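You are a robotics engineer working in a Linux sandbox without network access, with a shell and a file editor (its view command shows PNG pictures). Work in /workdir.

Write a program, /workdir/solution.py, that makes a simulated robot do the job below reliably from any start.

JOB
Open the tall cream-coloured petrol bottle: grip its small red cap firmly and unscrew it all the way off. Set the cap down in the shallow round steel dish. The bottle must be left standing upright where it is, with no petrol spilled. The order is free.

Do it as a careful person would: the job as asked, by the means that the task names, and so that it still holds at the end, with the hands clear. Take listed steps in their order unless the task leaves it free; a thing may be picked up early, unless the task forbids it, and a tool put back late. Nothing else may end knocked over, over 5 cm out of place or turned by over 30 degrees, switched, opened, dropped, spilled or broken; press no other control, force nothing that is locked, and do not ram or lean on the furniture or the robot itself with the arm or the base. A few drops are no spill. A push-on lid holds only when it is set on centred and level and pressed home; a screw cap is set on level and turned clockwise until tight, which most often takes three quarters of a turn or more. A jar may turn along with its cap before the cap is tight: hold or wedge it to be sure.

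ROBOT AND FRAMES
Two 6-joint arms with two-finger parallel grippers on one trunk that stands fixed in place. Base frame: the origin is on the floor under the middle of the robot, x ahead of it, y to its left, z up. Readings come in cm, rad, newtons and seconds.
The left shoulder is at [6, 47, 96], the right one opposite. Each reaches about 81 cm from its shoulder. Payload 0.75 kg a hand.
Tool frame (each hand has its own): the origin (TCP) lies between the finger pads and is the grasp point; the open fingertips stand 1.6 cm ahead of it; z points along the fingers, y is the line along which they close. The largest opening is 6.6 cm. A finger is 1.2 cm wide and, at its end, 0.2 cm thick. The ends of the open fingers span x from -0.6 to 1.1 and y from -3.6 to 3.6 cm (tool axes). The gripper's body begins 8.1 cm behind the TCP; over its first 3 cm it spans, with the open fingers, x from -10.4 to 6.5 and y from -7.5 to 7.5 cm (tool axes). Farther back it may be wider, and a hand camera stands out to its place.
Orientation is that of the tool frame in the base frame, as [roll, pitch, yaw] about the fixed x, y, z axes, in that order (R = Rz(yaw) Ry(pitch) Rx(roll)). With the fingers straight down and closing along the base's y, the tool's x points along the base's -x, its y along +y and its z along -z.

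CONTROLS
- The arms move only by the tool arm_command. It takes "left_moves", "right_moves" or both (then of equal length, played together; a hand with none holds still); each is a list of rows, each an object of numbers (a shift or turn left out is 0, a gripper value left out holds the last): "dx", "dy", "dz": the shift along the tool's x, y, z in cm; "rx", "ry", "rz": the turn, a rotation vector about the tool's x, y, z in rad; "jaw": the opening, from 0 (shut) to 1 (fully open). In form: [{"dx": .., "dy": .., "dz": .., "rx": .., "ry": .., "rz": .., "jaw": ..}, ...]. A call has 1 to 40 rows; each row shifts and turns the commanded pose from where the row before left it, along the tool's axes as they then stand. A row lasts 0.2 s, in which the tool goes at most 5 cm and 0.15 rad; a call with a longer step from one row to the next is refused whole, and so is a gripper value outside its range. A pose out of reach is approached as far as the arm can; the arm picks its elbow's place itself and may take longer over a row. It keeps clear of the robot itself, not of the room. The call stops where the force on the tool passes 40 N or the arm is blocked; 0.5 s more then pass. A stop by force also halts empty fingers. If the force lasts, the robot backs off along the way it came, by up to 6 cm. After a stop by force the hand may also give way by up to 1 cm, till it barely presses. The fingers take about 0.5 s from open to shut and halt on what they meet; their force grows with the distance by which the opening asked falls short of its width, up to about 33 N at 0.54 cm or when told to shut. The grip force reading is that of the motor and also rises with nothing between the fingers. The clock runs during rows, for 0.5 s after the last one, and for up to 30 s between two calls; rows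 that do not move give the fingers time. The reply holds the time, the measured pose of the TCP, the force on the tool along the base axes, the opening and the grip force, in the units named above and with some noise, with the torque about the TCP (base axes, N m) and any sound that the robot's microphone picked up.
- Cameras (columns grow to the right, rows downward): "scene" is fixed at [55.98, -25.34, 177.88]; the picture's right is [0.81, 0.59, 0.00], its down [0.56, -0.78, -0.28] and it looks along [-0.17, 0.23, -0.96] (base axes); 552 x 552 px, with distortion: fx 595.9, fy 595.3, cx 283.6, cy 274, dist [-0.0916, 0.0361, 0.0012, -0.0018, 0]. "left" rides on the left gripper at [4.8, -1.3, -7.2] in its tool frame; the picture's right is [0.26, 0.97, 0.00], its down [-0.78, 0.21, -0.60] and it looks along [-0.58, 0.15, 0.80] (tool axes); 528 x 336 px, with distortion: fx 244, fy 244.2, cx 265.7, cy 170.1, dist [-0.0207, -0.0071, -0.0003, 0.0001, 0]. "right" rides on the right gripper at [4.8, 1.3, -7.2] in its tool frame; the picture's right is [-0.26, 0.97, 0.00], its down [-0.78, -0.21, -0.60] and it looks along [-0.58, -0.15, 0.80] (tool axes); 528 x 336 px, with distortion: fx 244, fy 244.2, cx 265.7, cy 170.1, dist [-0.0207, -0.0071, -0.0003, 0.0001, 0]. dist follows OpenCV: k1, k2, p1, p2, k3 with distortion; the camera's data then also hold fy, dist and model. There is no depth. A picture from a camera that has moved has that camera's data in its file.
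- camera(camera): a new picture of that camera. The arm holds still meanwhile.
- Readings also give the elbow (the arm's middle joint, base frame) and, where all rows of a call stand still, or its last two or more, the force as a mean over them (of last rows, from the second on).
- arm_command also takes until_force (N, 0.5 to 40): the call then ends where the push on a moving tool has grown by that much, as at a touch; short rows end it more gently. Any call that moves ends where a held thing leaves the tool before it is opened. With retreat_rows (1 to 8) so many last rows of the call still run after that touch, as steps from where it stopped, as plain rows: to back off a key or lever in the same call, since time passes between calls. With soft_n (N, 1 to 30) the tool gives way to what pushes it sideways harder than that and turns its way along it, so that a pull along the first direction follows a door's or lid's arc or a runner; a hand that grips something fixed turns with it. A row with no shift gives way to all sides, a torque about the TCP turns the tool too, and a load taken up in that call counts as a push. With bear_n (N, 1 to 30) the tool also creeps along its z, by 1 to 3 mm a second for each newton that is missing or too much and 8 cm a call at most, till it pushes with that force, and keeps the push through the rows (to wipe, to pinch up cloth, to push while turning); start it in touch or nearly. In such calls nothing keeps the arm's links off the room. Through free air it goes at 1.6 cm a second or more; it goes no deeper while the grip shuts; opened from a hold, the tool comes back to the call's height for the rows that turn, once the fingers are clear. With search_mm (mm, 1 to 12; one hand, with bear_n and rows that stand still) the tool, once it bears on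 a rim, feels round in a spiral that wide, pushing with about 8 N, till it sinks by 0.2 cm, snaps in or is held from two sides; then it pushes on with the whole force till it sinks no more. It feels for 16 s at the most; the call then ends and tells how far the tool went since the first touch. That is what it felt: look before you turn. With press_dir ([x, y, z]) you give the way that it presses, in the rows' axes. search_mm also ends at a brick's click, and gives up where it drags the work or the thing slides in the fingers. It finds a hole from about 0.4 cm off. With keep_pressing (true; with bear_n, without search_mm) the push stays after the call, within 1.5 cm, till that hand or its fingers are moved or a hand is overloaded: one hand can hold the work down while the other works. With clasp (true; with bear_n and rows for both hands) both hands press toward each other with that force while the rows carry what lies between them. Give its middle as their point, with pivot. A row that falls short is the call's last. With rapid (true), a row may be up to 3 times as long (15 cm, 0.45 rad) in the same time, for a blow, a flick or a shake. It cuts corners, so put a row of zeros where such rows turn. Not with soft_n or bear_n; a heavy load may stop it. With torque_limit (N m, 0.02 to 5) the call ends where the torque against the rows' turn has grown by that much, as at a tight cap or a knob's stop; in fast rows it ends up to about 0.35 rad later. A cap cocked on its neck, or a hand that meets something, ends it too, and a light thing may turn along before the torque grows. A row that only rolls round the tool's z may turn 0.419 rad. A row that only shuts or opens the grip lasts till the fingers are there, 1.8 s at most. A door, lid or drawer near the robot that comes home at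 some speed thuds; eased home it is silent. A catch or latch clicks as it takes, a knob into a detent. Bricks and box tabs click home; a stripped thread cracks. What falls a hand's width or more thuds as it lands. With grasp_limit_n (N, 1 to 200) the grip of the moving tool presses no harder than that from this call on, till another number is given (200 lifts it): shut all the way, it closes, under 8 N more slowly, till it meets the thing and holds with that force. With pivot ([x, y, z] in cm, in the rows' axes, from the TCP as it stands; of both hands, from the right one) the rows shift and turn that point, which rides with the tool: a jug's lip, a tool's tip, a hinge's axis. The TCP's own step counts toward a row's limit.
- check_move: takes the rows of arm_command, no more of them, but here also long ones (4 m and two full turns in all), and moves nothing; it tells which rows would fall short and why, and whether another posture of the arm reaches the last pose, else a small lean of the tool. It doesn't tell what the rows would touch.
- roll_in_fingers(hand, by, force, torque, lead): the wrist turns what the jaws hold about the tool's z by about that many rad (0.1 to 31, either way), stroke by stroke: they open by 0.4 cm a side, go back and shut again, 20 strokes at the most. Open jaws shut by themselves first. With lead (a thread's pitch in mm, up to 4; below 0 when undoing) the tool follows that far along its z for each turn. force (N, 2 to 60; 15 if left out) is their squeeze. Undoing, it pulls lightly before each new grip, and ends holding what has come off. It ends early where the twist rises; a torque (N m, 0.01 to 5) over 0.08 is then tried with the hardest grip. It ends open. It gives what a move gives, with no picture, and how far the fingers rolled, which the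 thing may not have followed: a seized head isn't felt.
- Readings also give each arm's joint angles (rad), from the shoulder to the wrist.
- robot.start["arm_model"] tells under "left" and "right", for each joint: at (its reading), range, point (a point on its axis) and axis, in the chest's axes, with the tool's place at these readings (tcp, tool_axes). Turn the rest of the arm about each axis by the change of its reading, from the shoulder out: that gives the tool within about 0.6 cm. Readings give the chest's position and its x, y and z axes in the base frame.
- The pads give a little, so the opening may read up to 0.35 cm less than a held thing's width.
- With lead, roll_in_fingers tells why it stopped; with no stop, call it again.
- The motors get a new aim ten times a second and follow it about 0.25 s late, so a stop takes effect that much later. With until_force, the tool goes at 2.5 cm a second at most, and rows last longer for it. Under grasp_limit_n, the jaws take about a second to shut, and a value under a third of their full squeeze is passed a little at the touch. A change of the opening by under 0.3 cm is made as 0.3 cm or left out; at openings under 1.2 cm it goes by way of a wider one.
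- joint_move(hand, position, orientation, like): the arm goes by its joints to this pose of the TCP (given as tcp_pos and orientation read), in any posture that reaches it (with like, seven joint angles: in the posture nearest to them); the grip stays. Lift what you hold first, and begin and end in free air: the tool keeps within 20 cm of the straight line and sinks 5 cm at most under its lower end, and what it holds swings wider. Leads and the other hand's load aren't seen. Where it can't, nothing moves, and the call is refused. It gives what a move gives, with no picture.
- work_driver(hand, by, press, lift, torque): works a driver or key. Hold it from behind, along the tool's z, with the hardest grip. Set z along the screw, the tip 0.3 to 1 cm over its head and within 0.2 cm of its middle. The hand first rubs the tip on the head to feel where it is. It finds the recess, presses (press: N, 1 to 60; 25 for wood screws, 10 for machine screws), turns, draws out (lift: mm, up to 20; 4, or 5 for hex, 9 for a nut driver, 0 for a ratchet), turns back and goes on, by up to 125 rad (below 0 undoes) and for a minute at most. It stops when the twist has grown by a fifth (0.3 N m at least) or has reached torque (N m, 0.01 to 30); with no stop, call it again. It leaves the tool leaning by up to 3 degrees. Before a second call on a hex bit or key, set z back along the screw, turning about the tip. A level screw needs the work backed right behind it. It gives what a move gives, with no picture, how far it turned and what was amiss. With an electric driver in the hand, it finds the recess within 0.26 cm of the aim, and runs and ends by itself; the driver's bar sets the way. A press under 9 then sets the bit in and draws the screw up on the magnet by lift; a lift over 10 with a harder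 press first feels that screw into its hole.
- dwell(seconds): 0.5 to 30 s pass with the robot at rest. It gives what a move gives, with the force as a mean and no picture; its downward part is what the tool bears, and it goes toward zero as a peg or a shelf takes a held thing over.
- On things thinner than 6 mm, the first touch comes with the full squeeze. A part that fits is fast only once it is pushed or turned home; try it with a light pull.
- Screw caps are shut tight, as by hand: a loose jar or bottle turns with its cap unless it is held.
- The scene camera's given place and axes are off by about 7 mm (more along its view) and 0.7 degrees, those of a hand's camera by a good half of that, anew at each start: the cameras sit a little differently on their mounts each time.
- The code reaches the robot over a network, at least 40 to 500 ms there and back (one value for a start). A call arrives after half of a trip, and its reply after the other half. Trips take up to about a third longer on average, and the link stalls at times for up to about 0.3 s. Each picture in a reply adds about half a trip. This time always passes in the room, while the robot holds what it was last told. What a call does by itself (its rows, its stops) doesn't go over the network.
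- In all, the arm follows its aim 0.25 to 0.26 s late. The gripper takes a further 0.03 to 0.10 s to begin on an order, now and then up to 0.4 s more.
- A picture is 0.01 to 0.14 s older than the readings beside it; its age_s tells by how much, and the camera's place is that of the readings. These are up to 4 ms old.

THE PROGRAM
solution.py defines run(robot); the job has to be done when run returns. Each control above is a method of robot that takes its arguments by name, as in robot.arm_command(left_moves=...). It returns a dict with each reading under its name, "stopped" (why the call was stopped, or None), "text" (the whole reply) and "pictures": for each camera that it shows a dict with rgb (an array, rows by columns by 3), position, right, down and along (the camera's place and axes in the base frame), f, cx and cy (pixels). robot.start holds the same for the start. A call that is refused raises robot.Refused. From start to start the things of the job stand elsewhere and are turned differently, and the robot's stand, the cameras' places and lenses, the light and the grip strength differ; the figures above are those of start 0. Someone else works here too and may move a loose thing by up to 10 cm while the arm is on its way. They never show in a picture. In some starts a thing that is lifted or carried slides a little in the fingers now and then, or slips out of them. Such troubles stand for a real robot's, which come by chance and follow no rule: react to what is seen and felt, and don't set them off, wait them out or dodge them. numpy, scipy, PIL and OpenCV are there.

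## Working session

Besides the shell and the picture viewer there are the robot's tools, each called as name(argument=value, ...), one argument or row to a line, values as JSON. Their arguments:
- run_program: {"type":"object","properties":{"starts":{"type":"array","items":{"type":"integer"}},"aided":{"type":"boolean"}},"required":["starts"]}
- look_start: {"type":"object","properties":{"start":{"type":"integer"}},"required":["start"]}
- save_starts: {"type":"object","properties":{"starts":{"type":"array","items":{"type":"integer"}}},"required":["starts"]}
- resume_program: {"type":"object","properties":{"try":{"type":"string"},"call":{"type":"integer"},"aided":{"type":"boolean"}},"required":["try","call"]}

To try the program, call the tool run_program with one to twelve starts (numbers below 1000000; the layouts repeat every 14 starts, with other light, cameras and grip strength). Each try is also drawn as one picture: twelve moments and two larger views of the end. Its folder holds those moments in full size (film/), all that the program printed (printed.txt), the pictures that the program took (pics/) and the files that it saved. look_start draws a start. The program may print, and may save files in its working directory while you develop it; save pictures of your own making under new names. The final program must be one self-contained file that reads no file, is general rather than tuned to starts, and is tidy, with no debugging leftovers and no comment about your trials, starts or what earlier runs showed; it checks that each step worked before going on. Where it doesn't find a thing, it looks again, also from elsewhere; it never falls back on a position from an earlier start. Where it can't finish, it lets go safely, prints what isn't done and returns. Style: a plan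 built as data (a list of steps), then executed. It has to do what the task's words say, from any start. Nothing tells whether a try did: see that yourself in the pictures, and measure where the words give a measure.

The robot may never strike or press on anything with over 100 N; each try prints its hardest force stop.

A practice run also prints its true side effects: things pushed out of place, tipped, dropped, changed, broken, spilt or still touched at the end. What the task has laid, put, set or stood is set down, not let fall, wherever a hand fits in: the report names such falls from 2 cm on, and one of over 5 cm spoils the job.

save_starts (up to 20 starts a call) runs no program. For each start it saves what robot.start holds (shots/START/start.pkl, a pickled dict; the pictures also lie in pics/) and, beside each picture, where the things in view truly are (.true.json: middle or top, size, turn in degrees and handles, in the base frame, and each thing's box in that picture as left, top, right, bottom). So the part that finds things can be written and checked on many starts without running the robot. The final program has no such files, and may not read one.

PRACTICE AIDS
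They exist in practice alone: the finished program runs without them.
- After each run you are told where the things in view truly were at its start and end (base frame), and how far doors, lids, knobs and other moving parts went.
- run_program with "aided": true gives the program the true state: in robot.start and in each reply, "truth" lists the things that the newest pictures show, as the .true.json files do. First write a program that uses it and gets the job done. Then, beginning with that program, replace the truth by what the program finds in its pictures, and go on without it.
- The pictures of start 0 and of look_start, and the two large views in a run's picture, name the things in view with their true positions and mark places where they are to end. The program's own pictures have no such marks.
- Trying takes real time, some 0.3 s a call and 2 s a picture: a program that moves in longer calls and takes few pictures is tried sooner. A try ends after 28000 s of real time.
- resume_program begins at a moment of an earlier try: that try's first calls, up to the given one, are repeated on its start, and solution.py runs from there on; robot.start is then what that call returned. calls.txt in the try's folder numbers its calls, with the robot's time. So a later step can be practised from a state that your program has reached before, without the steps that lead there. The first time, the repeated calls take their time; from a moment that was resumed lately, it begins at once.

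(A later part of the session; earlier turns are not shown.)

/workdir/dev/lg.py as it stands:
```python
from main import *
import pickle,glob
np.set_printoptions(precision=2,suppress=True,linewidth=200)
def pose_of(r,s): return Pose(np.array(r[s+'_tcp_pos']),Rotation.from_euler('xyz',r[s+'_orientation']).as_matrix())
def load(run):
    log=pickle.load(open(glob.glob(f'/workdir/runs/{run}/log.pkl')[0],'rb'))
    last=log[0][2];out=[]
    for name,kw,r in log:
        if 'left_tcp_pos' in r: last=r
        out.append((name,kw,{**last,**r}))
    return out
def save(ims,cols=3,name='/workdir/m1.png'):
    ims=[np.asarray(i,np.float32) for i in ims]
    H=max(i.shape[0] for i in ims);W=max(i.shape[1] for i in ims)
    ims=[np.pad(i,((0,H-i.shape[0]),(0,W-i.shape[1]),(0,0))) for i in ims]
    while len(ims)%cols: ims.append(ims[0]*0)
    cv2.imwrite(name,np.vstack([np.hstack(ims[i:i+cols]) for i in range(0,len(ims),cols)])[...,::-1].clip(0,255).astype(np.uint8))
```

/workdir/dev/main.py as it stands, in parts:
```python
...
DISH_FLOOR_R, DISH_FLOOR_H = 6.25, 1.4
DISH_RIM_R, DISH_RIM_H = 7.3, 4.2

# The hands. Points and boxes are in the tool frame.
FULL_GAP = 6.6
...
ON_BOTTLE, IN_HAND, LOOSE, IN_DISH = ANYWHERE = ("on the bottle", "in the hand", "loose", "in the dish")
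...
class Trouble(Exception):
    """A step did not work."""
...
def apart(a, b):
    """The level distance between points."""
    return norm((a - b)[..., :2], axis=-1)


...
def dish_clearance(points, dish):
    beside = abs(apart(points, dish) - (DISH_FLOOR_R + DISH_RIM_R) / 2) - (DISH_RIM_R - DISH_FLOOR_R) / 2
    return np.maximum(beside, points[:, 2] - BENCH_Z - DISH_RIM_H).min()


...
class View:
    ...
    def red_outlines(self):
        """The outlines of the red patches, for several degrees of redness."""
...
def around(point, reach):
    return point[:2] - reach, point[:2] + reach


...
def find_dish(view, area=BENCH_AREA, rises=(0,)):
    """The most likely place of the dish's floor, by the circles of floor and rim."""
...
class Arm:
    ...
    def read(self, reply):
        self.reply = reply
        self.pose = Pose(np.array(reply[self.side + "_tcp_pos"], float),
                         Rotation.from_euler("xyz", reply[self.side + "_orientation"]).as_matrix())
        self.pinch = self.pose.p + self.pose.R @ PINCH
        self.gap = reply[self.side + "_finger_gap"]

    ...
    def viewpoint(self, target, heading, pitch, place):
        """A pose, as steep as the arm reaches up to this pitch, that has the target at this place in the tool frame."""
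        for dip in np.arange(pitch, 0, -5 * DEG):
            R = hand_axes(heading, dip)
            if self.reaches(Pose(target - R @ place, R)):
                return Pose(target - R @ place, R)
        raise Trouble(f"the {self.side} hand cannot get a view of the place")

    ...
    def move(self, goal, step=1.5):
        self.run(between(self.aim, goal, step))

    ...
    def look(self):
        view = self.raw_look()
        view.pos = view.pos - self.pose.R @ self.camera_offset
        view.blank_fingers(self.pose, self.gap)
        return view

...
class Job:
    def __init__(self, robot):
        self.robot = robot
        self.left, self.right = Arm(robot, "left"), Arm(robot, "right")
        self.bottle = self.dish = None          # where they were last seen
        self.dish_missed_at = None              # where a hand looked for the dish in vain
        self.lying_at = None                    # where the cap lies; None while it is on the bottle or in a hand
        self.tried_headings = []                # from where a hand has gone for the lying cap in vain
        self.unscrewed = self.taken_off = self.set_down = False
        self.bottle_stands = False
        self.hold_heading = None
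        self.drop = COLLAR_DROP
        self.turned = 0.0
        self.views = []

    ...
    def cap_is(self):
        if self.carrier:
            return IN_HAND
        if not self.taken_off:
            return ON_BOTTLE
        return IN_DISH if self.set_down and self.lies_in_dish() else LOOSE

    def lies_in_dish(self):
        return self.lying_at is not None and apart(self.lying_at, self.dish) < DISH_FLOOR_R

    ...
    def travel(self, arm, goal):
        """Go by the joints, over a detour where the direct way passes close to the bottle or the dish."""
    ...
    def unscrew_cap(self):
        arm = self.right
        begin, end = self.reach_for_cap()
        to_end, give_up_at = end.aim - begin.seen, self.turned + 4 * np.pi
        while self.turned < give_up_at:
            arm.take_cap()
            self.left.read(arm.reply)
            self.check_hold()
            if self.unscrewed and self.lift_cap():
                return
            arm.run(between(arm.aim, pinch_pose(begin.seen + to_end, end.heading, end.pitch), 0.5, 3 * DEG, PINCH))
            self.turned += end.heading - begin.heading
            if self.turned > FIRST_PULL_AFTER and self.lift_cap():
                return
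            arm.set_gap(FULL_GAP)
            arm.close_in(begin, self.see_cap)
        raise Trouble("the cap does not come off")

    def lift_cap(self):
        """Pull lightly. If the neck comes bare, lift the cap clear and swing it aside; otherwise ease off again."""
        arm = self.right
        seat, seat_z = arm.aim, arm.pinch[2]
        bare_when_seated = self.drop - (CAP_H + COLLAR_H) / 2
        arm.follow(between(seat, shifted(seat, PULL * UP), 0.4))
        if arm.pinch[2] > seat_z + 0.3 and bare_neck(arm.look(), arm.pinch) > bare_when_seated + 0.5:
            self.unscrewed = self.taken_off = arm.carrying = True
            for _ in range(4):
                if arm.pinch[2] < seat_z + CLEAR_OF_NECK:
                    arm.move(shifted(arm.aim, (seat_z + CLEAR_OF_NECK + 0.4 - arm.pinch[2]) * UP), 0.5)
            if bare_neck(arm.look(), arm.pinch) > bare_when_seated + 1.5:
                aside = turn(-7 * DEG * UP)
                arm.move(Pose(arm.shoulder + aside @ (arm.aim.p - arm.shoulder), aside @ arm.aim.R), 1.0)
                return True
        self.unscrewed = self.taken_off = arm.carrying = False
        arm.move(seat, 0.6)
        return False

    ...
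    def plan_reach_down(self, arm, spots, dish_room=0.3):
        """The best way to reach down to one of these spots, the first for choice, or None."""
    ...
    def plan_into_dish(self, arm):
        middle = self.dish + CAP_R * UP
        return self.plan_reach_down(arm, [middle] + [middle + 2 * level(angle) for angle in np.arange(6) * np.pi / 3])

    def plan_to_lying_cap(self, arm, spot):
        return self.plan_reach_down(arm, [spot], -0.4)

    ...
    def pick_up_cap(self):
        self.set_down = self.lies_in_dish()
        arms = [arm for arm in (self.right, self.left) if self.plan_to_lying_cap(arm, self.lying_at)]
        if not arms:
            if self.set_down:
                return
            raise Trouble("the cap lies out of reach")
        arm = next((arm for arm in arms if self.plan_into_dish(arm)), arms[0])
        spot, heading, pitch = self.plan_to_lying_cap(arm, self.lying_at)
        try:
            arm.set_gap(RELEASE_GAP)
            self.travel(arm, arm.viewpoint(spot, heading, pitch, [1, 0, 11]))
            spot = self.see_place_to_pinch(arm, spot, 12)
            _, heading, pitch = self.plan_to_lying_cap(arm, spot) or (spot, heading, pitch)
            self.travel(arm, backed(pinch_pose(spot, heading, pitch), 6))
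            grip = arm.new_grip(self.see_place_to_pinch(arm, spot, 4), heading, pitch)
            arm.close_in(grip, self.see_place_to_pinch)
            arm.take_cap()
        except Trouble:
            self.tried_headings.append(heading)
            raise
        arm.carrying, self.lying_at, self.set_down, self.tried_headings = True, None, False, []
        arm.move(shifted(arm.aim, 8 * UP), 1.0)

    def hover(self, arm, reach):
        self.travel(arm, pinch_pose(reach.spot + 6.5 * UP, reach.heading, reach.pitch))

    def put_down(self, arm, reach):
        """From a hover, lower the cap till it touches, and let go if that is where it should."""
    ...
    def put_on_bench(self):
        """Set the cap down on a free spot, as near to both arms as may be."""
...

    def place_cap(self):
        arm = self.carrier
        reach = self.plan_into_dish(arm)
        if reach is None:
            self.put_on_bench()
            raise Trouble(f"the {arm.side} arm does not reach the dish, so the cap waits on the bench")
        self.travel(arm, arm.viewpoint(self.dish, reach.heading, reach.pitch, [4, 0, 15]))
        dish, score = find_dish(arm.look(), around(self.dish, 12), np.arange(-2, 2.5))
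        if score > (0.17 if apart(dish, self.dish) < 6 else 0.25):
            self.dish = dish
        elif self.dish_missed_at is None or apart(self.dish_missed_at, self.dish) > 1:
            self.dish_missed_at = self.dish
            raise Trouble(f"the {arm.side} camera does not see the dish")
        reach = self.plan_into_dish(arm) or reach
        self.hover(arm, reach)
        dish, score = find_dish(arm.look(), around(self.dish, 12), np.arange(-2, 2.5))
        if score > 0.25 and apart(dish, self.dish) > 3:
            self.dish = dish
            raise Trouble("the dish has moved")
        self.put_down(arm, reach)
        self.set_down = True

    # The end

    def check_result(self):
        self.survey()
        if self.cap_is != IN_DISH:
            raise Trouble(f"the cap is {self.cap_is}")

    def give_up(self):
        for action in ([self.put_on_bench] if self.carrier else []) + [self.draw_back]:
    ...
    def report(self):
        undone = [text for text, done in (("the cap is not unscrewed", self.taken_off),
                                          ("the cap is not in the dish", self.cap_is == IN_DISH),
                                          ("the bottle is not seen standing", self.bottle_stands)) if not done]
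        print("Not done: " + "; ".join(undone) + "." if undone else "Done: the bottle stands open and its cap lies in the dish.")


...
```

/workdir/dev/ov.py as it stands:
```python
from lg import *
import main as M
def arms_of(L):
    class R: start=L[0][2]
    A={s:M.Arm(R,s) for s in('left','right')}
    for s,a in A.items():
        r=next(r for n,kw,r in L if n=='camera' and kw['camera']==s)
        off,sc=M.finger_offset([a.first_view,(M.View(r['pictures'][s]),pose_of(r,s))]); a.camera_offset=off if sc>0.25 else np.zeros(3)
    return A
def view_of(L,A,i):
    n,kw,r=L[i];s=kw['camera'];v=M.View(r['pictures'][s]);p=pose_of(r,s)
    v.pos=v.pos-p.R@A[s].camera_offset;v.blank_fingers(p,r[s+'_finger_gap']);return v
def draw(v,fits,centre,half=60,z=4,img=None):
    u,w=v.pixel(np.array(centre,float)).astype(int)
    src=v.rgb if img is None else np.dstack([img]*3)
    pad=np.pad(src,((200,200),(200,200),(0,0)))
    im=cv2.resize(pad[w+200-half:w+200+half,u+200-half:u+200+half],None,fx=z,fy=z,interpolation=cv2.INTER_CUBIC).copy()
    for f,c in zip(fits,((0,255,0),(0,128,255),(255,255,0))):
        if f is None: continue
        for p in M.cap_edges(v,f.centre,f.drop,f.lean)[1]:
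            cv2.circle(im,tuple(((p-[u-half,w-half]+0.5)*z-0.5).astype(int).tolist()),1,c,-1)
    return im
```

```bash
cd /workdir/runs && for k in 50 53 56 63 65 48 46; do echo == $k; grep -A12 "STEP set the cap" 016_start$k/trace.txt | grep -E "find_dish|MEDDLE|TROUBLE" | cut -c1-200; done;  sed -n '/MEDDLE/,$p' 016_start46/trace.txt | cut -c1-200 | head -110
```

```text
== 50
    find_dish ([ 51.75 -29.5   79.4 ], 0.29)
MEDDLE ('put', (-7, 0))
    find_dish ([ 50.25 -30.25  79.4 ], 0.24)
== 53
    find_dish ([ 36.   -10.75  79.4 ], 0.38)
MEDDLE ('put', (0, 6.5))
    find_dish ([ 40.5  -10.75  79.4 ], 0.20)
    find_dish ([ 36.  -11.   79.4], 0.34)
    find_dish ([ 35.75 -11.    79.4 ], 0.22)
== 56
    find_dish ([ 51.   -16.75  79.4 ], 0.35)
    find_dish ([ 51.  -16.5  79.4], 0.29)
== 63
    find_dish ([ 50.5  -24.25  79.4 ], 0.32)
    find_dish ([ 50.75 -24.25  79.4 ], 0.20)
== 65
    find_dish ([ 42.75 -15.25  79.4 ], 0.38)
    find_dish ([ 42.  -15.5  79.4], 0.29)
== 48
MEDDLE drop at row 10
TROUBLE Trouble('the cap slipped out of the fingers')
    find_dish ([ 41.75 -30.75  79.4 ], 0.31)
    find_dish ([ 42.75 -30.75  79.4 ], 0.20)
== 46
    find_dish ([ 41.5  -11.75  79.4 ], 0.38)
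    find_dish ([ 40.75 -11.5   79.4 ], 0.25)
MEDDLE drop at row 0
      #50 t=119.1 r n=10 p=[36.93, 8.88, 106.08] F=21 gap=0.0 
TROUBLE Trouble('the cap slipped out of the fingers')
STEP clear the view | cap loose
      #51 t=120.6 r n=3 p=[37.04, 8.87, 106.38] F=10 gap=6.59 
      #52 t=122.6 r n=7 p=[37.09, 8.78, 108.71] F=23 gap=6.59 
      #53 t=125.4 r n=11 p=[38.12, 1.12, 115.45] F=8 gap=6.59 
      #54 t=131.1 r n=25 p=[30.24, -47.01, 115.68] F=13 gap=6.59 
      #55 t=132.4 l n=3 p=[38.35, 8.59, 99.15] F=6 gap=6.55 
      #56 t=134.4 l n=7 p=[38.43, 8.56, 99.91] F=10 gap=6.55 
      #57 t=137.0 l n=10 p=[38.62, 18.25, 102.13] F=15 gap=6.55 
      #58 t=142.6 l n=25 p=[30.2, 47.02, 115.3] F=9 gap=6.55 
STEP find the bottle, the cap and the dish | cap loose
      #59 pic scene {'lid': ([37.1, 8.1, 102.6], -157.0, 0)}
    find_dish ([ 40.5  -13.75  79.4 ], 0.73)
    find_open_bottle ([ 38.    5.5 102.3], 0.03)
    find_capped_bottle ([ 37.    8.  102.3], 0.61)
    find_capped_bottle ([ 37.    8.  102.3], 0.61)
STEP hold the bottle | cap on the bottle
      #60 t=148.3 l n=24 p=[36.96, 20.97, 105.8] F=6 gap=6.55 
      #61 pic left 
    find_cap_near ([ 38.94   8.42 103.88], 1.47, [-0.02 -0.05 -0.01], 6.54, 0.84)
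      #62 t=151.2 l n=5 p=[38.74, 18.51, 103.47] F=12 gap=6.55 
      #63 pic left 
    find_cap_near ([ 38.72   8.52 103.73], 1.47, [-0.04 -0.03 -0.01], 6.33, 0.84)
      #64 t=154.1 l n=5 p=[38.74, 15.04, 101.97] F=13 gap=6.55 
      #65 pic left 
    find_cap_near ([ 38.56   8.72 103.59], 1.48, [-0.02 -0.04 -0.01], 6.39, 0.85)
      #66 t=157.1 l n=5 p=[38.57, 11.74, 101.16] F=13 gap=6.55 
      #67 pic left 
    find_cap_near ([ 38.4    8.73 103.46], 1.48, [-0.03 -0.03 -0.  ], 6.06, 0.90)
      #68 t=160.1 l n=5 p=[38.36, 8.69, 100.57] F=14 gap=6.55 
      #69 pic left 
    find_cap_near ([ 38.23   8.72 103.36], 1.47, [-0.04 -0.03 -0.01], 5.72, 0.78)
      #70 t=163.2 l n=3 p=[38.41, 8.66, 99.36] F=6 gap=6.55 
      #71 t=164.5 l n=3 p=[38.46, 8.68, 99.34] F=6 gap=4.41 
STEP unscrew the cap and lift it off | cap on the bottle
      #72 t=168.9 r n=19 p=[34.66, -1.2, 109.9] F=7 gap=6.59 
      #73 pic right {'lid': ([37.1, 8.1, 102.6], -156.0, 0)}
    find_cap_near ([ 37.29   8.56 103.45], 1.42, [ 0.01  0.06 -0.02], 6.22, 0.77)
    plan_stroke [35.   26.61 94.61] dist 63.8
      #74 t=172.6 r n=8 p=[37.54, 4.11, 107.26] F=20 gap=6.59 
      #75 pic right 
    find_cap_near ([ 37.13   8.61 102.65], 1.45, [-0.01  0.03 -0.01], 6.20, 0.79)
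      #76 t=177.7 r n=15 p=[37.27, 8.49, 103.09] F=20 gap=6.59 
      #77 pic right 
    find_cap_near ([ 36.89   8.56 102.74], 1.48, [ 0.01  0.05 -0.  ], 6.16, 0.94)
      #78 t=181.4 r n=10 p=[36.94, 8.62, 103.19] F=20 gap=6.59 
      #79 pic right {'lid': ([37.1, 8.0, 102.6], -156.0, 0)}
    find_cap_near ([ 36.87   8.49 102.75], 1.47, [ 0.    0.05 -0.  ], 6.04, 0.91)
    close_in miss [ 0.03  0.08 -0.05] lag [-0.1   0.22 -0.22]
      #80 t=187.8 r n=23 p=[36.72, 8.54, 103.31] F=16 gap=6.59 
      #81 pic right {'pet': ([37.0, 8.0, 90.4], -84.0, 0), 'lid': ([37.1, 8.0, 102.7], -156.0, 0)}
    find_cap_near ([ 36.     9.09 103.27], 1.48, [ 0.11  0.01 -0.  ], 5.39, 0.94)
      #82 t=192.8 r n=10 p=[36.06, 9.1, 103.57] F=21 gap=6.59 
      #83 pic right 
    find_cap_near ([ 36.     9.09 103.2 ], 1.47, [ 0.11  0.02 -0.01], 5.74, 0.95)
    close_in miss [-0.07  0.02 -0.04] lag [ 0.12  0.21 -0.19]
      #84 t=196.3 r n=3 p=[35.99, 9.18, 103.53] F=14 gap=3.2 
      #85 t=197.9 r n=5 p=[36.11, 9.19, 103.58] F=31 gap=3.16 
      #86 t=199.4 r n=5 p=[36.27, 9.37, 103.58] F=18 gap=3.16 
    lift_cap False turned 272
      #87 t=204.8 r n=24 p=[36.61, 8.87, 103.04] F=19 gap=2.89 
      #88 t=206.4 r n=5 p=[36.69, 8.88, 104.35] F=16 gap=2.89 
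      #89 pic right {'pet': ([36.8, 7.6, 90.5], -66.0, 1), 'lid': ([37.1, 7.5, 104.0], -128.0, 1)}
    bare_neck 1.96
      #90 t=208.1 r n=5 p=[36.71, 8.9, 105.93] F=15 gap=2.89 
      #91 pic right {'lid': ([37.1, 7.4, 105.5], -128.0, 1)}
    bare_neck 2.80
      #92 t=210.6 r n=9 p=[43.26, 4.64, 106.12] F=15 gap=2.89 
    lift_cap True turned 340
STEP set the cap down in the dish | cap in the hand
    plan_reach_down right [ 40.5  -13.75  81.1 ][43.93 65.  ]
      #93 t=215.2 r n=15 p=[38.43, -15.5, 93.95] F=15 gap=2.89 
      #94 pic right {'pet': ([36.9, 7.6, 90.5], -66.0, 1), 'lid': ([38.1, -16.9, 94.0], 176.0, 32)}
    find_dish ([ 41.5  -11.75  79.4 ], 0.38)
    plan_reach_down right [ 41.5  -11.75  81.1 ][44.79 65.  ]
      #95 t=217.9 r n=5 p=[41.46, -11.84, 88.35] F=13 gap=2.89 
      #96 pic right {'lid': ([41.2, -13.3, 88.4], 176.0, 31)}
    find_dish ([ 40.75 -11.5   79.4 ], 0.25)
      #97 t=220.2 r n=8 p=[41.82, -11.42, 84.4] F=6 gap=2.89 
      #98 t=221.2 r n=2 p=[41.81, -11.42, 84.05] F=7 gap=2.89 
      #99 t=222.2 r n=2 p=[41.84, -11.42, 83.62] F=7 gap=2.89 
      #100 t=223.1 r n=2 p=[41.81, -11.41, 83.25] F=7 gap=2.89 
      #101 t=224.1 r n=2 p=[41.82, -11.42, 82.87] F=6 gap=2.89 
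      #102 t=225.1 r n=2 p=[41.87, -11.4, 82.64] F=6 gap=2.89 
      #103 t=226.1 r n=2 p=[41.82, -11.43, 82.15] F=5 gap=2.89 
      #104 t=227.0 r n=2 p=[41.86, -11.4, 81.83] F=7 gap=2.89 
      #105 t=228.0 r n=2 p=[41.84, -11.37, 81.6] F=8 gap=2.89 
      #106 t=228.9 r n=2 p=[41.94, -11.27, 81.63] F=11 gap=2.89 
      #107 t=229.9 r n=2 p=[42.01, -11.21, 81.61] F=15 gap=2.89 
      #108 t=231.3 r n=3 p=[42.41, -11.34, 81.65] F=15 gap=5.34 
      #109 t=233.7 r n=9 p=[41.4, -11.91, 85.59] F=9 gap=5.38 
STEP let go and draw the hands back | cap in the dish
      #110 t=235.7 r n=7 p=[41.36, -11.93, 88.09] F=10 gap=5.38 
      #111 t=238.7 r n=12 p=[38.61, -14.59, 100.49] F=9 gap=5.38 
      #112 t=242.0 r n=14 p=[29.88, -47.09, 115.46] F=8 gap=5.38 
      #113 t=243.4 l n=3 p=[38.34, 8.5, 99.57] F=7 gap=6.55 
      #114 t=245.4 l n=7 p=[38.42, 8.51, 100.18] F=9 gap=6.55 
      #115 t=248.0 l n=10 p=[38.71, 18.25, 102.41] F=16 gap=6.55 
      #116 t=253.5 l n=25 p=[30.18, 46.98, 115.33] F=10 gap=6.55 
STEP check the result | cap in the dish
      #117 pic scene {'pet': ([36.6, 7.7, 90.4], -66.0, 0), 'lid': ([40.4, -12.9, 80.2], 157.0, 0), 'scr': ([40.4, -13.0, 80.1], -158.0, 0)}
    find_dish ([ 40.25 -13.75  79.4 ], 0.73)
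    find_open_bottle ([ 36.5    7.25 102.3 ], 0.51)
    find_open_bottle ([ 36.5    7.25 102.3 ], 0.51)
    find_loose_cap ([ 40.25 -13.5   79.8 ], 0.56)
      #118 t=255.2 r n=3 p=[29.88, -47.15, 115.51] F=8 gap=6.59 
```

```bash
cd /workdir/dev && python - <<'EOF'
s=open('main.py').read()
def rep(a,b):
    global s
    assert s.count(a)==1,(s.count(a),a)
    s=s.replace(a,b)
rep('''        self.unscrewed = self.taken_off = self.set_down = False
''','''        self.taken_off = self.set_down = False
''')
rep('''            if self.unscrewed and self.lift_cap():
                return
''','')
rep('''            self.unscrewed = self.taken_off = arm.carrying = True
''','''            self.taken_off = arm.carrying = True
''')
rep('''        self.unscrewed = self.taken_off = arm.carrying = False
        arm.move(seat, 0.6)''','''            self.taken_off = arm.carrying = False
        arm.move(seat, 0.6)''')
rep('''DISH_RIM_R, DISH_RIM_H = 7.3, 4.2
''','''DISH_RIM_R, DISH_RIM_H = 7.3, 4.2
DISH_WALL_R = (DISH_FLOOR_R + DISH_RIM_R) / 2
''')
rep('''abs(apart(points, dish) - (DISH_FLOOR_R + DISH_RIM_R) / 2) - (DISH_RIM_R - DISH_FLOOR_R) / 2''','''abs(apart(points, dish) - DISH_WALL_R) - (DISH_RIM_R - DISH_WALL_R)''')
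rep('''apart(self.lying_at, self.dish) < DISH_FLOOR_R''','''apart(self.lying_at, self.dish) < DISH_WALL_R''')
rep('''        return self.plan_reach_down(arm, [spot], -0.4)''','''        return self.plan_reach_down(arm, [spot], 1.2 if self.lies_in_dish() else -0.4)''')
a=s.index('    def place_cap(');b=s.index('    # The end')
s=s[:a]+'''    def look_for_dish(self, arm):
        return find_dish(arm.look(), around(self.dish, 12), np.arange(-2, 2.5))

    def see_dish(self, arm, reach):
        self.travel(arm, arm.viewpoint(self.dish, reach.heading, reach.pitch, [4, 0, 15]))
        dish, score = self.look_for_dish(arm)
        if score > (0.17 if apart(dish, self.dish) < 6 else 0.25):
            self.dish = dish
        elif self.dish_missed_at is None or apart(self.dish_missed_at, self.dish) > 1:
            self.dish_missed_at = self.dish
            raise Trouble(f"the {arm.side} camera does not see the dish")

    def place_cap(self):
        arm = self.carrier
        reach = self.plan_into_dish(arm)
        if reach is None:
            self.put_on_bench()
            raise Trouble(f"the {arm.side} arm does not reach the dish, so the cap waits on the bench")
        for _ in range(3):
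            self.see_dish(arm, reach)
            reach = self.plan_into_dish(arm) or reach
            self.hover(arm, reach)
            if apart(self.look_for_dish(arm).place, self.dish) < 3:
                break
        self.put_down(arm, reach)
        self.set_down = True

'''+s[b:]
open('main.py','w').write(s)
EOF
sed -n '/MEDDLE/,$p' ../runs/014_start45/trace.txt | grep -v " l n=" | cut -c1-200 | head -80
```

```text
MEDDLE drop at row 0
      #61 t=140.7 r n=13 p=[41.12, -13.38, 88.1] F=14 gap=0.0  heard: thud
TROUBLE Trouble('the cap slipped out of the fingers')
STEP clear the view | cap loose
      #62 t=142.3 r n=3 p=[41.3, -13.33, 88.15] F=16 gap=6.57 
      #63 t=144.3 r n=7 p=[40.99, -13.6, 88.92] F=10 gap=6.57 
      #64 t=147.3 r n=12 p=[38.33, -17.47, 100.91] F=10 gap=6.57 
      #65 t=150.9 r n=15 p=[29.89, -47.2, 115.17] F=10 gap=6.57 
STEP find the bottle, the cap and the dish | cap loose
      #70 pic scene {'lid': ([36.7, -11.9, 80.2], 154.0, 180)}
    find_dish ([ 38.75 -12.    79.4 ], 0.72)
    find_open_bottle ([ 41.    4.5 102.3], 0.46)
    find_open_bottle ([ 41.    4.5 102.3], 0.46)
    find_loose_cap ([ 36.25 -11.    79.8 ], 0.00)
      #71 t=166.4 r n=11 p=[33.36, -23.72, 116.38] F=19 gap=6.57 
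      #72 pic right 
    find_loose_cap ([ 36.5  -13.25  79.8 ], 0.37)
      #73 t=168.2 r n=5 p=[31.71, -14.4, 116.58] F=23 gap=6.57 
      #74 pic right 
    find_loose_cap ([ 37.75 -13.75  79.8 ], 0.11)
      #75 t=169.8 r n=4 p=[29.83, -7.15, 116.57] F=29 gap=6.57 
      #76 pic right 
      #77 t=174.0 r n=17 p=[30.46, -47.05, 115.63] F=16 gap=6.57 
    find_loose_cap ([60.25 11.   79.8 ], 0.06)
      #79 pic left 
    find_loose_cap ([ 52.5  -17.25  79.8 ], 0.04)
      #81 pic left 
    find_loose_cap ([55.75 -7.5  79.8 ], 0.06)
      #83 pic left 
    find_loose_cap ([60.  -0.5 79.8], 0.06)
STEP pick the cap up | cap loose
    plan_reach_down right [ 36.5  -13.25  79.8 ][37.94 65.  ]
    plan_reach_down left [ 36.5  -13.25  79.8 ][-33.17  55.  ]
    plan_reach_down right [ 38.75 -12.    81.1 ][46.94 60.  ]
    plan_reach_down right [ 36.5  -13.25  79.8 ][37.94 65.  ]
      #85 t=186.9 r n=3 p=[30.41, -47.12, 115.68] F=15 gap=5.36 
      #86 t=191.1 r n=18 p=[33.72, -15.32, 91.08] F=8 gap=5.36 
      #87 pic right 
    find_lying_cap ([ 36.54 -12.85  80.57], [0. 0. 1.], 0.07)
    plan_reach_down right [ 36.54 -12.85  81.22][ 8.24 80.  ]
      #88 t=193.4 r n=7 p=[35.75, -13.08, 87.73] F=17 gap=5.36 
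      #89 pic right 
    find_lying_cap ([ 37.25 -12.5   80.03], [1. 0. 0.], 0.13)
      #90 t=197.4 r n=16 p=[37.47, -12.34, 81.27] F=15 gap=5.37 
      #91 pic right 
    find_lying_cap ([ 37.23 -12.41  80.05], [-0.98  0.17  0.  ], 0.18)
    close_in miss [-0.06 -0.04  0.32] lag [ 0.25  0.03 -0.66]
      #92 t=199.0 r n=3 p=[37.65, -12.37, 81.21] F=13 gap=3.22 
      #93 t=201.7 r n=10 p=[37.4, -12.66, 87.17] F=9 gap=3.24 
STEP set the cap down in the dish | cap in the hand
    plan_reach_down right [ 38.75 -12.    81.1 ][46.94 60.  ]
      #94 t=205.2 r n=12 p=[35.87, -14.86, 93.66] F=16 gap=3.22 
      #95 pic right {'lid': ([35.5, -14.7, 92.7], -169.0, 160)}
    find_dish ([ 39.5 -14.   79.4], 0.37)
    plan_reach_down right [ 39.5 -14.   81.1][44.61 60.  ]
      #96 t=207.3 r n=4 p=[39.27, -14.08, 88.37] F=13 gap=3.22 
      #97 t=209.6 r n=8 p=[39.8, -13.58, 84.57] F=7 gap=3.22 
      #98 t=210.6 r n=2 p=[39.84, -13.56, 84.1] F=8 gap=3.22 
      #99 t=211.6 r n=2 p=[39.79, -13.59, 83.81] F=9 gap=3.22 
      #100 t=212.6 r n=2 p=[39.81, -13.57, 83.45] F=7 gap=3.22 
      #101 t=213.6 r n=2 p=[39.81, -13.58, 83.14] F=8 gap=3.22 
      #102 t=214.6 r n=2 p=[39.8, -13.57, 82.71] F=6 gap=3.22 
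      #103 t=215.7 r n=2 p=[39.79, -13.57, 82.38] F=8 gap=3.22 
      #104 t=216.7 r n=2 p=[39.8, -13.53, 82.03] F=7 gap=3.22 
      #105 t=217.7 r n=2 p=[39.84, -13.51, 81.74] F=9 gap=3.22 
      #106 t=218.7 r n=2 p=[39.89, -13.46, 81.76] F=16 gap=3.22 
      #107 t=219.7 r n=2 p=[39.95, -13.36, 81.61] F=16 gap=3.22 
      #108 t=221.1 r n=3 p=[39.8, -13.38, 81.2] F=11 gap=5.41 
      #109 t=223.5 r n=9 p=[39.24, -14.26, 85.95] F=11 gap=5.43 
STEP let go and draw the hands back | cap in the dish
      #110 t=225.6 r n=7 p=[39.29, -14.2, 88.46] F=10 gap=5.43 
      #111 t=228.6 r n=12 p=[35.9, -17.48, 100.35] F=9 gap=5.43 
      #112 t=232.2 r n=15 p=[30.11, -47.25, 115.6] F=9 gap=5.43 
STEP check the result | cap in the dish
      #113 pic scene {'lid': ([40.0, -13.2, 80.2], -170.0, 180), 'scr': ([39.2, -13.0, 80.1], -1.0, 0)}
    find_dish ([ 38.75 -12.    79.4 ], 0.70)
    find_open_bottle ([ 41.    4.5 102.3], 0.47)
    find_open_bottle ([ 41.    4.5 102.3], 0.47)
    find_loose_cap ([ 39.75 -12.25  79.8 ], 0.01)
      #114 t=235.3 r n=11 p=[33.39, -23.86, 116.96] F=20 gap=5.43 
```

```bash
cd /workdir/dev && cat > t25.py <<'EOF'
from ov import *
ims=[]
for run,ids in (('016_start43',(63,65,67,69)),('016_start45',(84,86,88,90))):
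    L=load(run);A=arms_of(L)
    for i in ids:
        v=view_of(L,A,i);im=v.rgb.copy()
        for o in v.red_outlines(): cv2.drawContours(im,[o],-1,(0,255,0),1)
        ims.append(im)
save(ims,2)
EOF
python t25.py
```

```text
(no output)
```

View /workdir/m1.png

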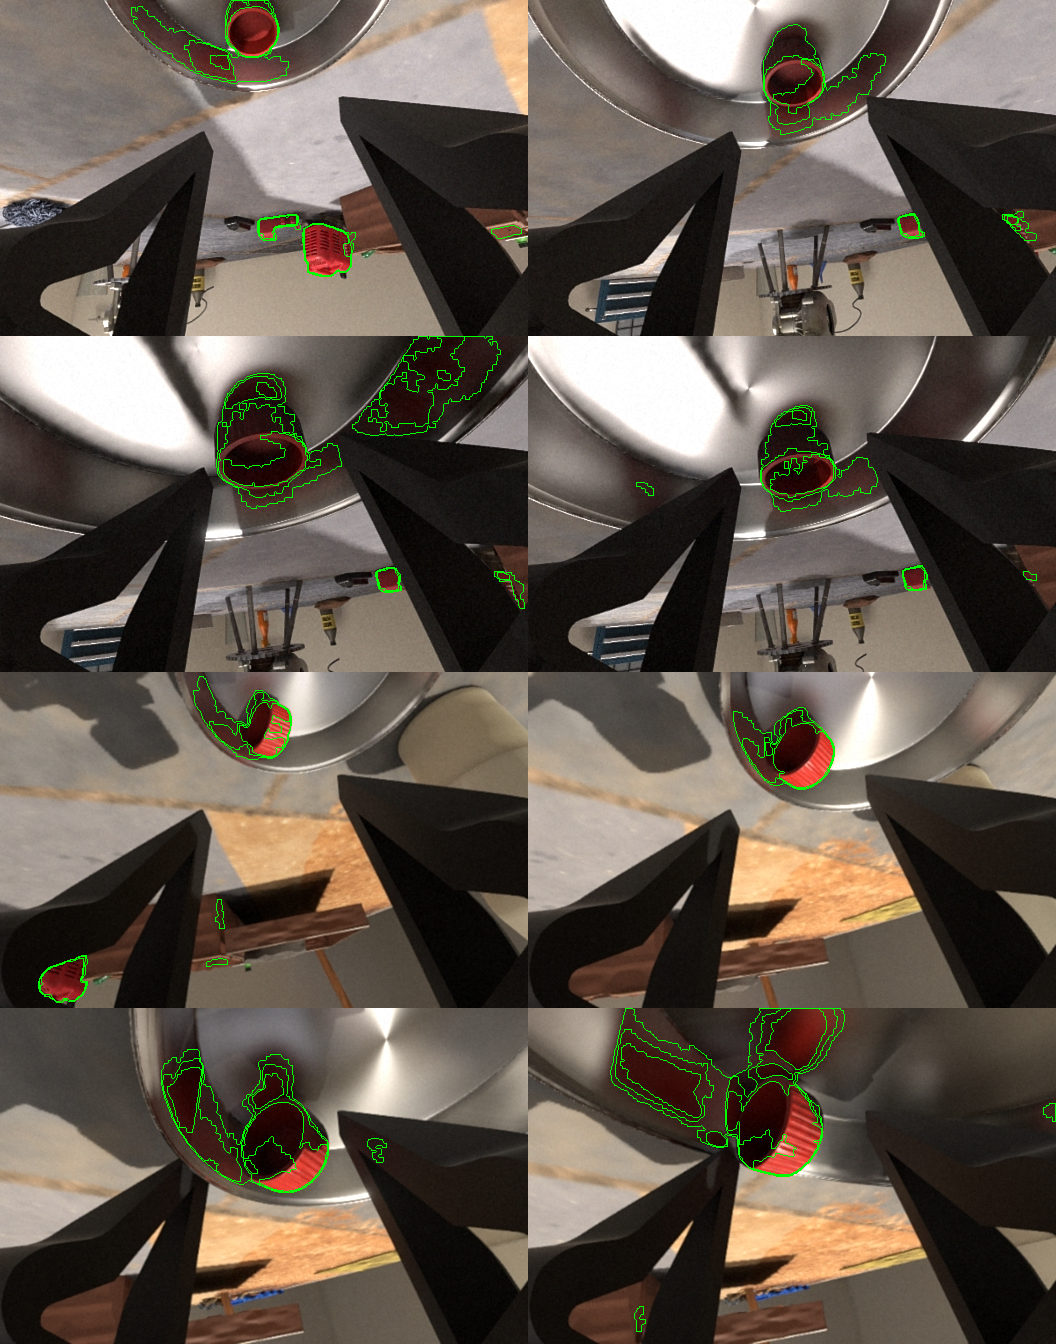

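```bash
cd /workdir/dev && python - <<'EOF'
s=open('main.py').read()
def rep(a,b):
    global s
    assert s.count(a)==1,(s.count(a),a)
    s=s.replace(a,b)
rep('''        self.taken_off = self.set_down = False
''','''        self.taken_off = self.set_down = False
        self.left_lying = False                 # a cap that has fallen into the dish is gone for once at most
''')
rep('''        return IN_DISH if self.set_down and self.lies_in_dish() else LOOSE''','''        return IN_DISH if self.lies_in_dish() and (self.set_down or self.left_lying) else LOOSE''')
rep('''        self.set_down = self.lies_in_dish()
''','''        self.set_down, self.left_lying = False, self.lies_in_dish()
''')
rep('''            if self.set_down:
                return
''','''            if self.left_lying:
                return
''')
rep('''arm.carrying, self.lying_at, self.set_down, self.tried_headings = True, None, False, []''','''arm.carrying, self.lying_at, self.left_lying, self.tried_headings = True, None, False, []''')
rep('''                                          ("the cap is not in the dish", self.cap_is == IN_DISH),
''','''                                          ("the cap is not in the dish", self.cap_is == IN_DISH),
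                                          ("the cap fell and was not set down", not self.left_lying),
''')
rep("# a cap that has fallen into the dish is gone for once at most","# a cap that fell into the dish stays there if one try does not get it")
open('main.py','w').write(s)
EOF
cat > sc.py <<'EOF'
_SC = {1: ('drop', ['place_cap', 'travel'], 1, 0.3),
       8: ('put', (-7, 0)),
       3: ('drop', ['place_cap', 'travel'], 1, 0.5),
       6: ('drop', ['place_cap', 'travel'], 1, 0.4),
       11: ('put', (0, 6.5)),
       12: ('put', (5, -8)),
       7: ('drop', ['place_cap', 'travel'], 1, 0.35),
       13: ('drop', ['place_cap', 'travel'], 1, 0.3),
       5: ('drop', ['place_cap', 'travel'], 1, 0.3),
       9: ('drop', ['place_cap', 'travel'], 1, 0.35),
       }
EOF
cat main.py rec.py meddle.py sc.py > ../solution.py; python -c "import main"
```

```text
(no output)
```

run_program(
  starts=[57,50,45,62,67,68,77,69,61,79],
  aided=true,
)

```text
start 57: the program ran to its end; ended at 267 s after 131 calls; force stops 1, the hardest at 54 N; side effects: none; picture: runs/017_start57/film.png
truly, at the start (base frame, cm): petrol bottle middle [44.2, -2.9, 90.4], turned -13.0 degrees; lid middle [44.2, -2.9, 102.3], turned -13.0 degrees; screw dish middle [40.9, -25.0, 80.1], turned 109.0 degrees
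truly, at the end (base frame, cm): petrol bottle middle [44.4, -3.0, 90.4], turned -11.0 degrees; lid middle [41.3, -22.8, 80.2], turned 168.0 degrees; screw dish middle [40.7, -24.6, 80.1], turned 110.0 degrees
scenario 1 ('drop', ['place_cap', 'travel'], 1, 0.3)
Could not set the cap down in the dish: the cap slipped out of the fingers.
Could not pick the cap up: the right camera does not see the lying cap.
Done: the bottle stands open and its cap lies in the dish.

start 50: the program ran to its end; ended at 178 s after 84 calls; force stops 0; side effects: none; picture: runs/017_start50/film.png
truly, at the start (base frame, cm): petrol bottle middle [51.2, -3.0, 90.4], turned -57.0 degrees; lid middle [51.2, -3.0, 102.3], turned -58.0 degrees; screw dish middle [49.7, -30.5, 80.1], turned 110.0 degrees
truly, at the end (base frame, cm): petrol bottle middle [51.3, -3.0, 90.4], turned -58.0 degrees; lid middle [49.4, -30.4, 80.2], turned 126.0 degrees; screw dish middle [49.6, -30.5, 80.1], turned 111.0 degrees
scenario 8 ('put', (-7, 0))
Done: the bottle stands open and its cap lies in the dish.

start 45: the program ran to its end; ended at 293 s after 156 calls; force stops 0; side effects: petrol bottle/cap was dropped, not set down; picture: runs/017_start45/film.png
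truly, at the start (base frame, cm): petrol bottle middle [41.4, 3.7, 90.4], turned -102.0 degrees; lid middle [41.4, 3.7, 102.3], turned -102.0 degrees; screw dish middle [39.2, -13.0, 80.1], turned 0.0 degrees
truly, at the end (base frame, cm): petrol bottle middle [41.4, 3.7, 90.4], turned -100.0 degrees; lid middle [35.4, -15.8, 81.1], turned 72.0 degrees; screw dish middle [39.2, -13.0, 80.1], turned 0.0 degrees
scenario 3 ('drop', ['place_cap', 'travel'], 1, 0.5)
Could not set the cap down in the dish: the cap slipped out of the fingers.
Could not find the bottle, the cap and the dish: the cap is not found.
Could not find the bottle, the cap and the dish: the cap is not found.
Could not find the bottle, the cap and the dish: the cap is not found.
Could not find the bottle, the cap and the dish: the cap is not found.
Could not find the bottle, the cap and the dish: the cap is not found.
Could not find the bottle, the cap and the dish: the cap is not found.
Not done: the cap is not in the dish.

start 62: the program ran to its end; ended at 294 s after 111 calls; force stops 1, the hardest at 40 N; side effects: none; picture: runs/017_start62/film.png
truly, at the start (base frame, cm): petrol bottle middle [45.1, 10.8, 90.4], turned -123.0 degrees; lid middle [45.1, 10.8, 102.3], turned -123.0 degrees; screw dish middle [40.5, -31.0, 80.1], turned -72.0 degrees
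truly, at the end (base frame, cm): petrol bottle middle [45.2, 10.7, 90.4], turned -124.0 degrees; lid middle [42.9, -30.4, 80.2], turned 176.0 degrees; screw dish middle [40.5, -31.1, 80.1], turned -73.0 degrees
scenario 6 ('drop', ['place_cap', 'travel'], 1, 0.4)
Could not set the cap down in the dish: the cap slipped out of the fingers.
Done: the bottle stands open and its cap lies in the dish.

start 67: the program ran to its end; ended at 357 s after 203 calls; force stops 0; side effects: none; picture: runs/017_start67/film.png
truly, at the start (base frame, cm): petrol bottle middle [44.9, 15.4, 90.4], turned -80.0 degrees; lid middle [44.9, 15.4, 102.3], turned -80.0 degrees; screw dish middle [36.1, -11.5, 80.1], turned 7.0 degrees
truly, at the end (base frame, cm): petrol bottle middle [45.1, 15.3, 90.4], turned -80.0 degrees; lid middle [36.9, -7.8, 81.1], turned -126.0 degrees; screw dish middle [35.1, -11.9, 80.1], turned 8.0 degrees
scenario 11 ('put', (0, 6.5))
Could not set the cap down in the dish: the right camera does not see the dish.
Could not check the result: the cap is loose.
Could not pick the cap up: the right camera does not see the lying cap.
Could not find the bottle, the cap and the dish: the cap is not found.
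Could not find the bottle, the cap and the dish: the cap is not found.
Could not find the bottle, the cap and the dish: the cap is not found.
Could not find the bottle, the cap and the dish: the cap is not found.
Not done: the cap is not in the dish.

start 68: the program ran to its end; ended at 230 s after 100 calls; force stops 1, the hardest at 40 N; side effects: none; picture: runs/017_start68/film.png
truly, at the start (base frame, cm): petrol bottle middle [46.8, 13.7, 90.4], turned 37.0 degrees; lid middle [46.8, 13.7, 102.3], turned 37.0 degrees; screw dish middle [42.7, -7.6, 80.1], turned -131.0 degrees
truly, at the end (base frame, cm): petrol bottle middle [46.9, 13.7, 90.4], turned 38.0 degrees; lid middle [42.4, -7.5, 80.2], turned -43.0 degrees; screw dish middle [42.7, -7.7, 80.1], turned -132.0 degrees
scenario 12 ('put', (5, -8))
Done: the bottle stands open and its cap lies in the dish.

start 77: the program ran to its end; ended at 285 s after 155 calls; force stops 0; side effects: petrol bottle/cap was dropped, not set down; picture: runs/017_start77/film.png
truly, at the start (base frame, cm): petrol bottle middle [49.1, 9.7, 90.4], turned 137.0 degrees; lid middle [49.1, 9.7, 102.3], turned 137.0 degrees; screw dish middle [50.8, -24.5, 80.1], turned 105.0 degrees
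truly, at the end (base frame, cm): petrol bottle middle [49.2, 9.5, 90.4], turned 137.0 degrees; lid middle [13.6, -15.3, 6.3], turned 26.0 degrees; screw dish middle [50.8, -24.5, 80.1], turned 105.0 degrees
truly, parts that move: toolbox hasp turns from 186 (shut) to 0 (open) degrees: -0 at the start, -0 to -0 on the way, -0 at the end
scenario 7 ('drop', ['place_cap', 'travel'], 1, 0.35)
Could not set the cap down in the dish: the cap slipped out of the fingers.
Could not find the bottle, the cap and the dish: the cap is not found.
Could not find the bottle, the cap and the dish: the cap is not found.
Could not find the bottle, the cap and the dish: the cap is not found.
Could not find the bottle, the cap and the dish: the cap is not found.
Could not find the bottle, the cap and the dish: the cap is not found.
Could not find the bottle, the cap and the dish: the cap is not found.
Not done: the cap is not in the dish.

start 69: the program ran to its end; ended at 233 s after 98 calls; force stops 0; side effects: none; picture: runs/017_start69/film.png
truly, at the start (base frame, cm): petrol bottle middle [46.3, 5.9, 90.4], turned -92.0 degrees; lid middle [46.3, 5.9, 102.3], turned -92.0 degrees; screw dish middle [43.8, -16.9, 80.1], turned 125.0 degrees
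truly, at the end (base frame, cm): petrol bottle middle [46.5, 5.9, 90.4], turned -90.0 degrees; lid middle [44.6, -17.5, 80.2], turned 150.0 degrees; screw dish middle [43.7, -17.0, 80.1], turned 125.0 degrees
truly, parts that move: toolbox hasp turns from 186 (shut) to 0 (open) degrees: -0 at the start, -0 to -0 on the way, -0 at the end
scenario 13 ('drop', ['place_cap', 'travel'], 1, 0.3)
Could not set the cap down in the dish: the cap slipped out of the fingers.
Done: the bottle stands open and its cap lies in the dish.

start 61: the program ran to its end; ended at 310 s after 156 calls; force stops 0; side effects: petrol bottle/cap on the floor; petrol bottle/cap was dropped, not set down; picture: runs/017_start61/film.png
truly, at the start (base frame, cm): petrol bottle middle [46.3, 12.5, 90.4], turned -28.0 degrees; lid middle [46.3, 12.5, 102.3], turned -28.0 degrees; screw dish middle [42.9, -13.4, 80.1], turned 122.0 degrees
truly, at the end (base frame, cm): petrol bottle middle [46.4, 12.4, 90.4], turned -26.0 degrees; screw dish middle [42.9, -13.4, 80.1], turned 122.0 degrees
scenario 5 ('drop', ['place_cap', 'travel'], 1, 0.3)
Could not set the cap down in the dish: the cap slipped out of the fingers.
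Could not find the bottle, the cap and the dish: the cap is not found.
Could not find the bottle, the cap and the dish: the cap is not found.
Could not find the bottle, the cap and the dish: the cap is not found.
Could not find the bottle, the cap and the dish: the cap is not found.
Could not find the bottle, the cap and the dish: the cap is not found.
Could not find the bottle, the cap and the dish: the cap is not found.
Not done: the cap is not in the dish.

start 79: the program ran to its end; ended at 341 s after 156 calls; force stops 1, the hardest at 40 N; side effects: petrol bottle/cap was dropped, not set down; picture: runs/017_start79/film.png
truly, at the start (base frame, cm): petrol bottle middle [32.0, 18.2, 90.4], turned 102.0 degrees; lid middle [32.0, 18.2, 102.3], turned 102.0 degrees; screw dish middle [42.3, -14.8, 80.1], turned 121.0 degrees
truly, at the end (base frame, cm): petrol bottle middle [32.0, 18.2, 90.4], turned 101.0 degrees; lid middle [83.5, -8.3, 79.7], turned -21.0 degrees; screw dish middle [42.3, -14.8, 80.1], turned 121.0 degrees
scenario 9 ('drop', ['place_cap', 'travel'], 1, 0.35)
Could not set the cap down in the dish: the cap slipped out of the fingers.
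Could not find the bottle, the cap and the dish: the cap is not found.
Could not find the bottle, the cap and the dish: the cap is not found.
Could not find the bottle, the cap and the dish: the cap is not found.
Could not find the bottle, the cap and the dish: the cap is not found.
Could not find the bottle, the cap and the dish: the cap is not found.
Could not find the bottle, the cap and the dish: the cap is not found.
Not done: the cap is not in the dish.
```

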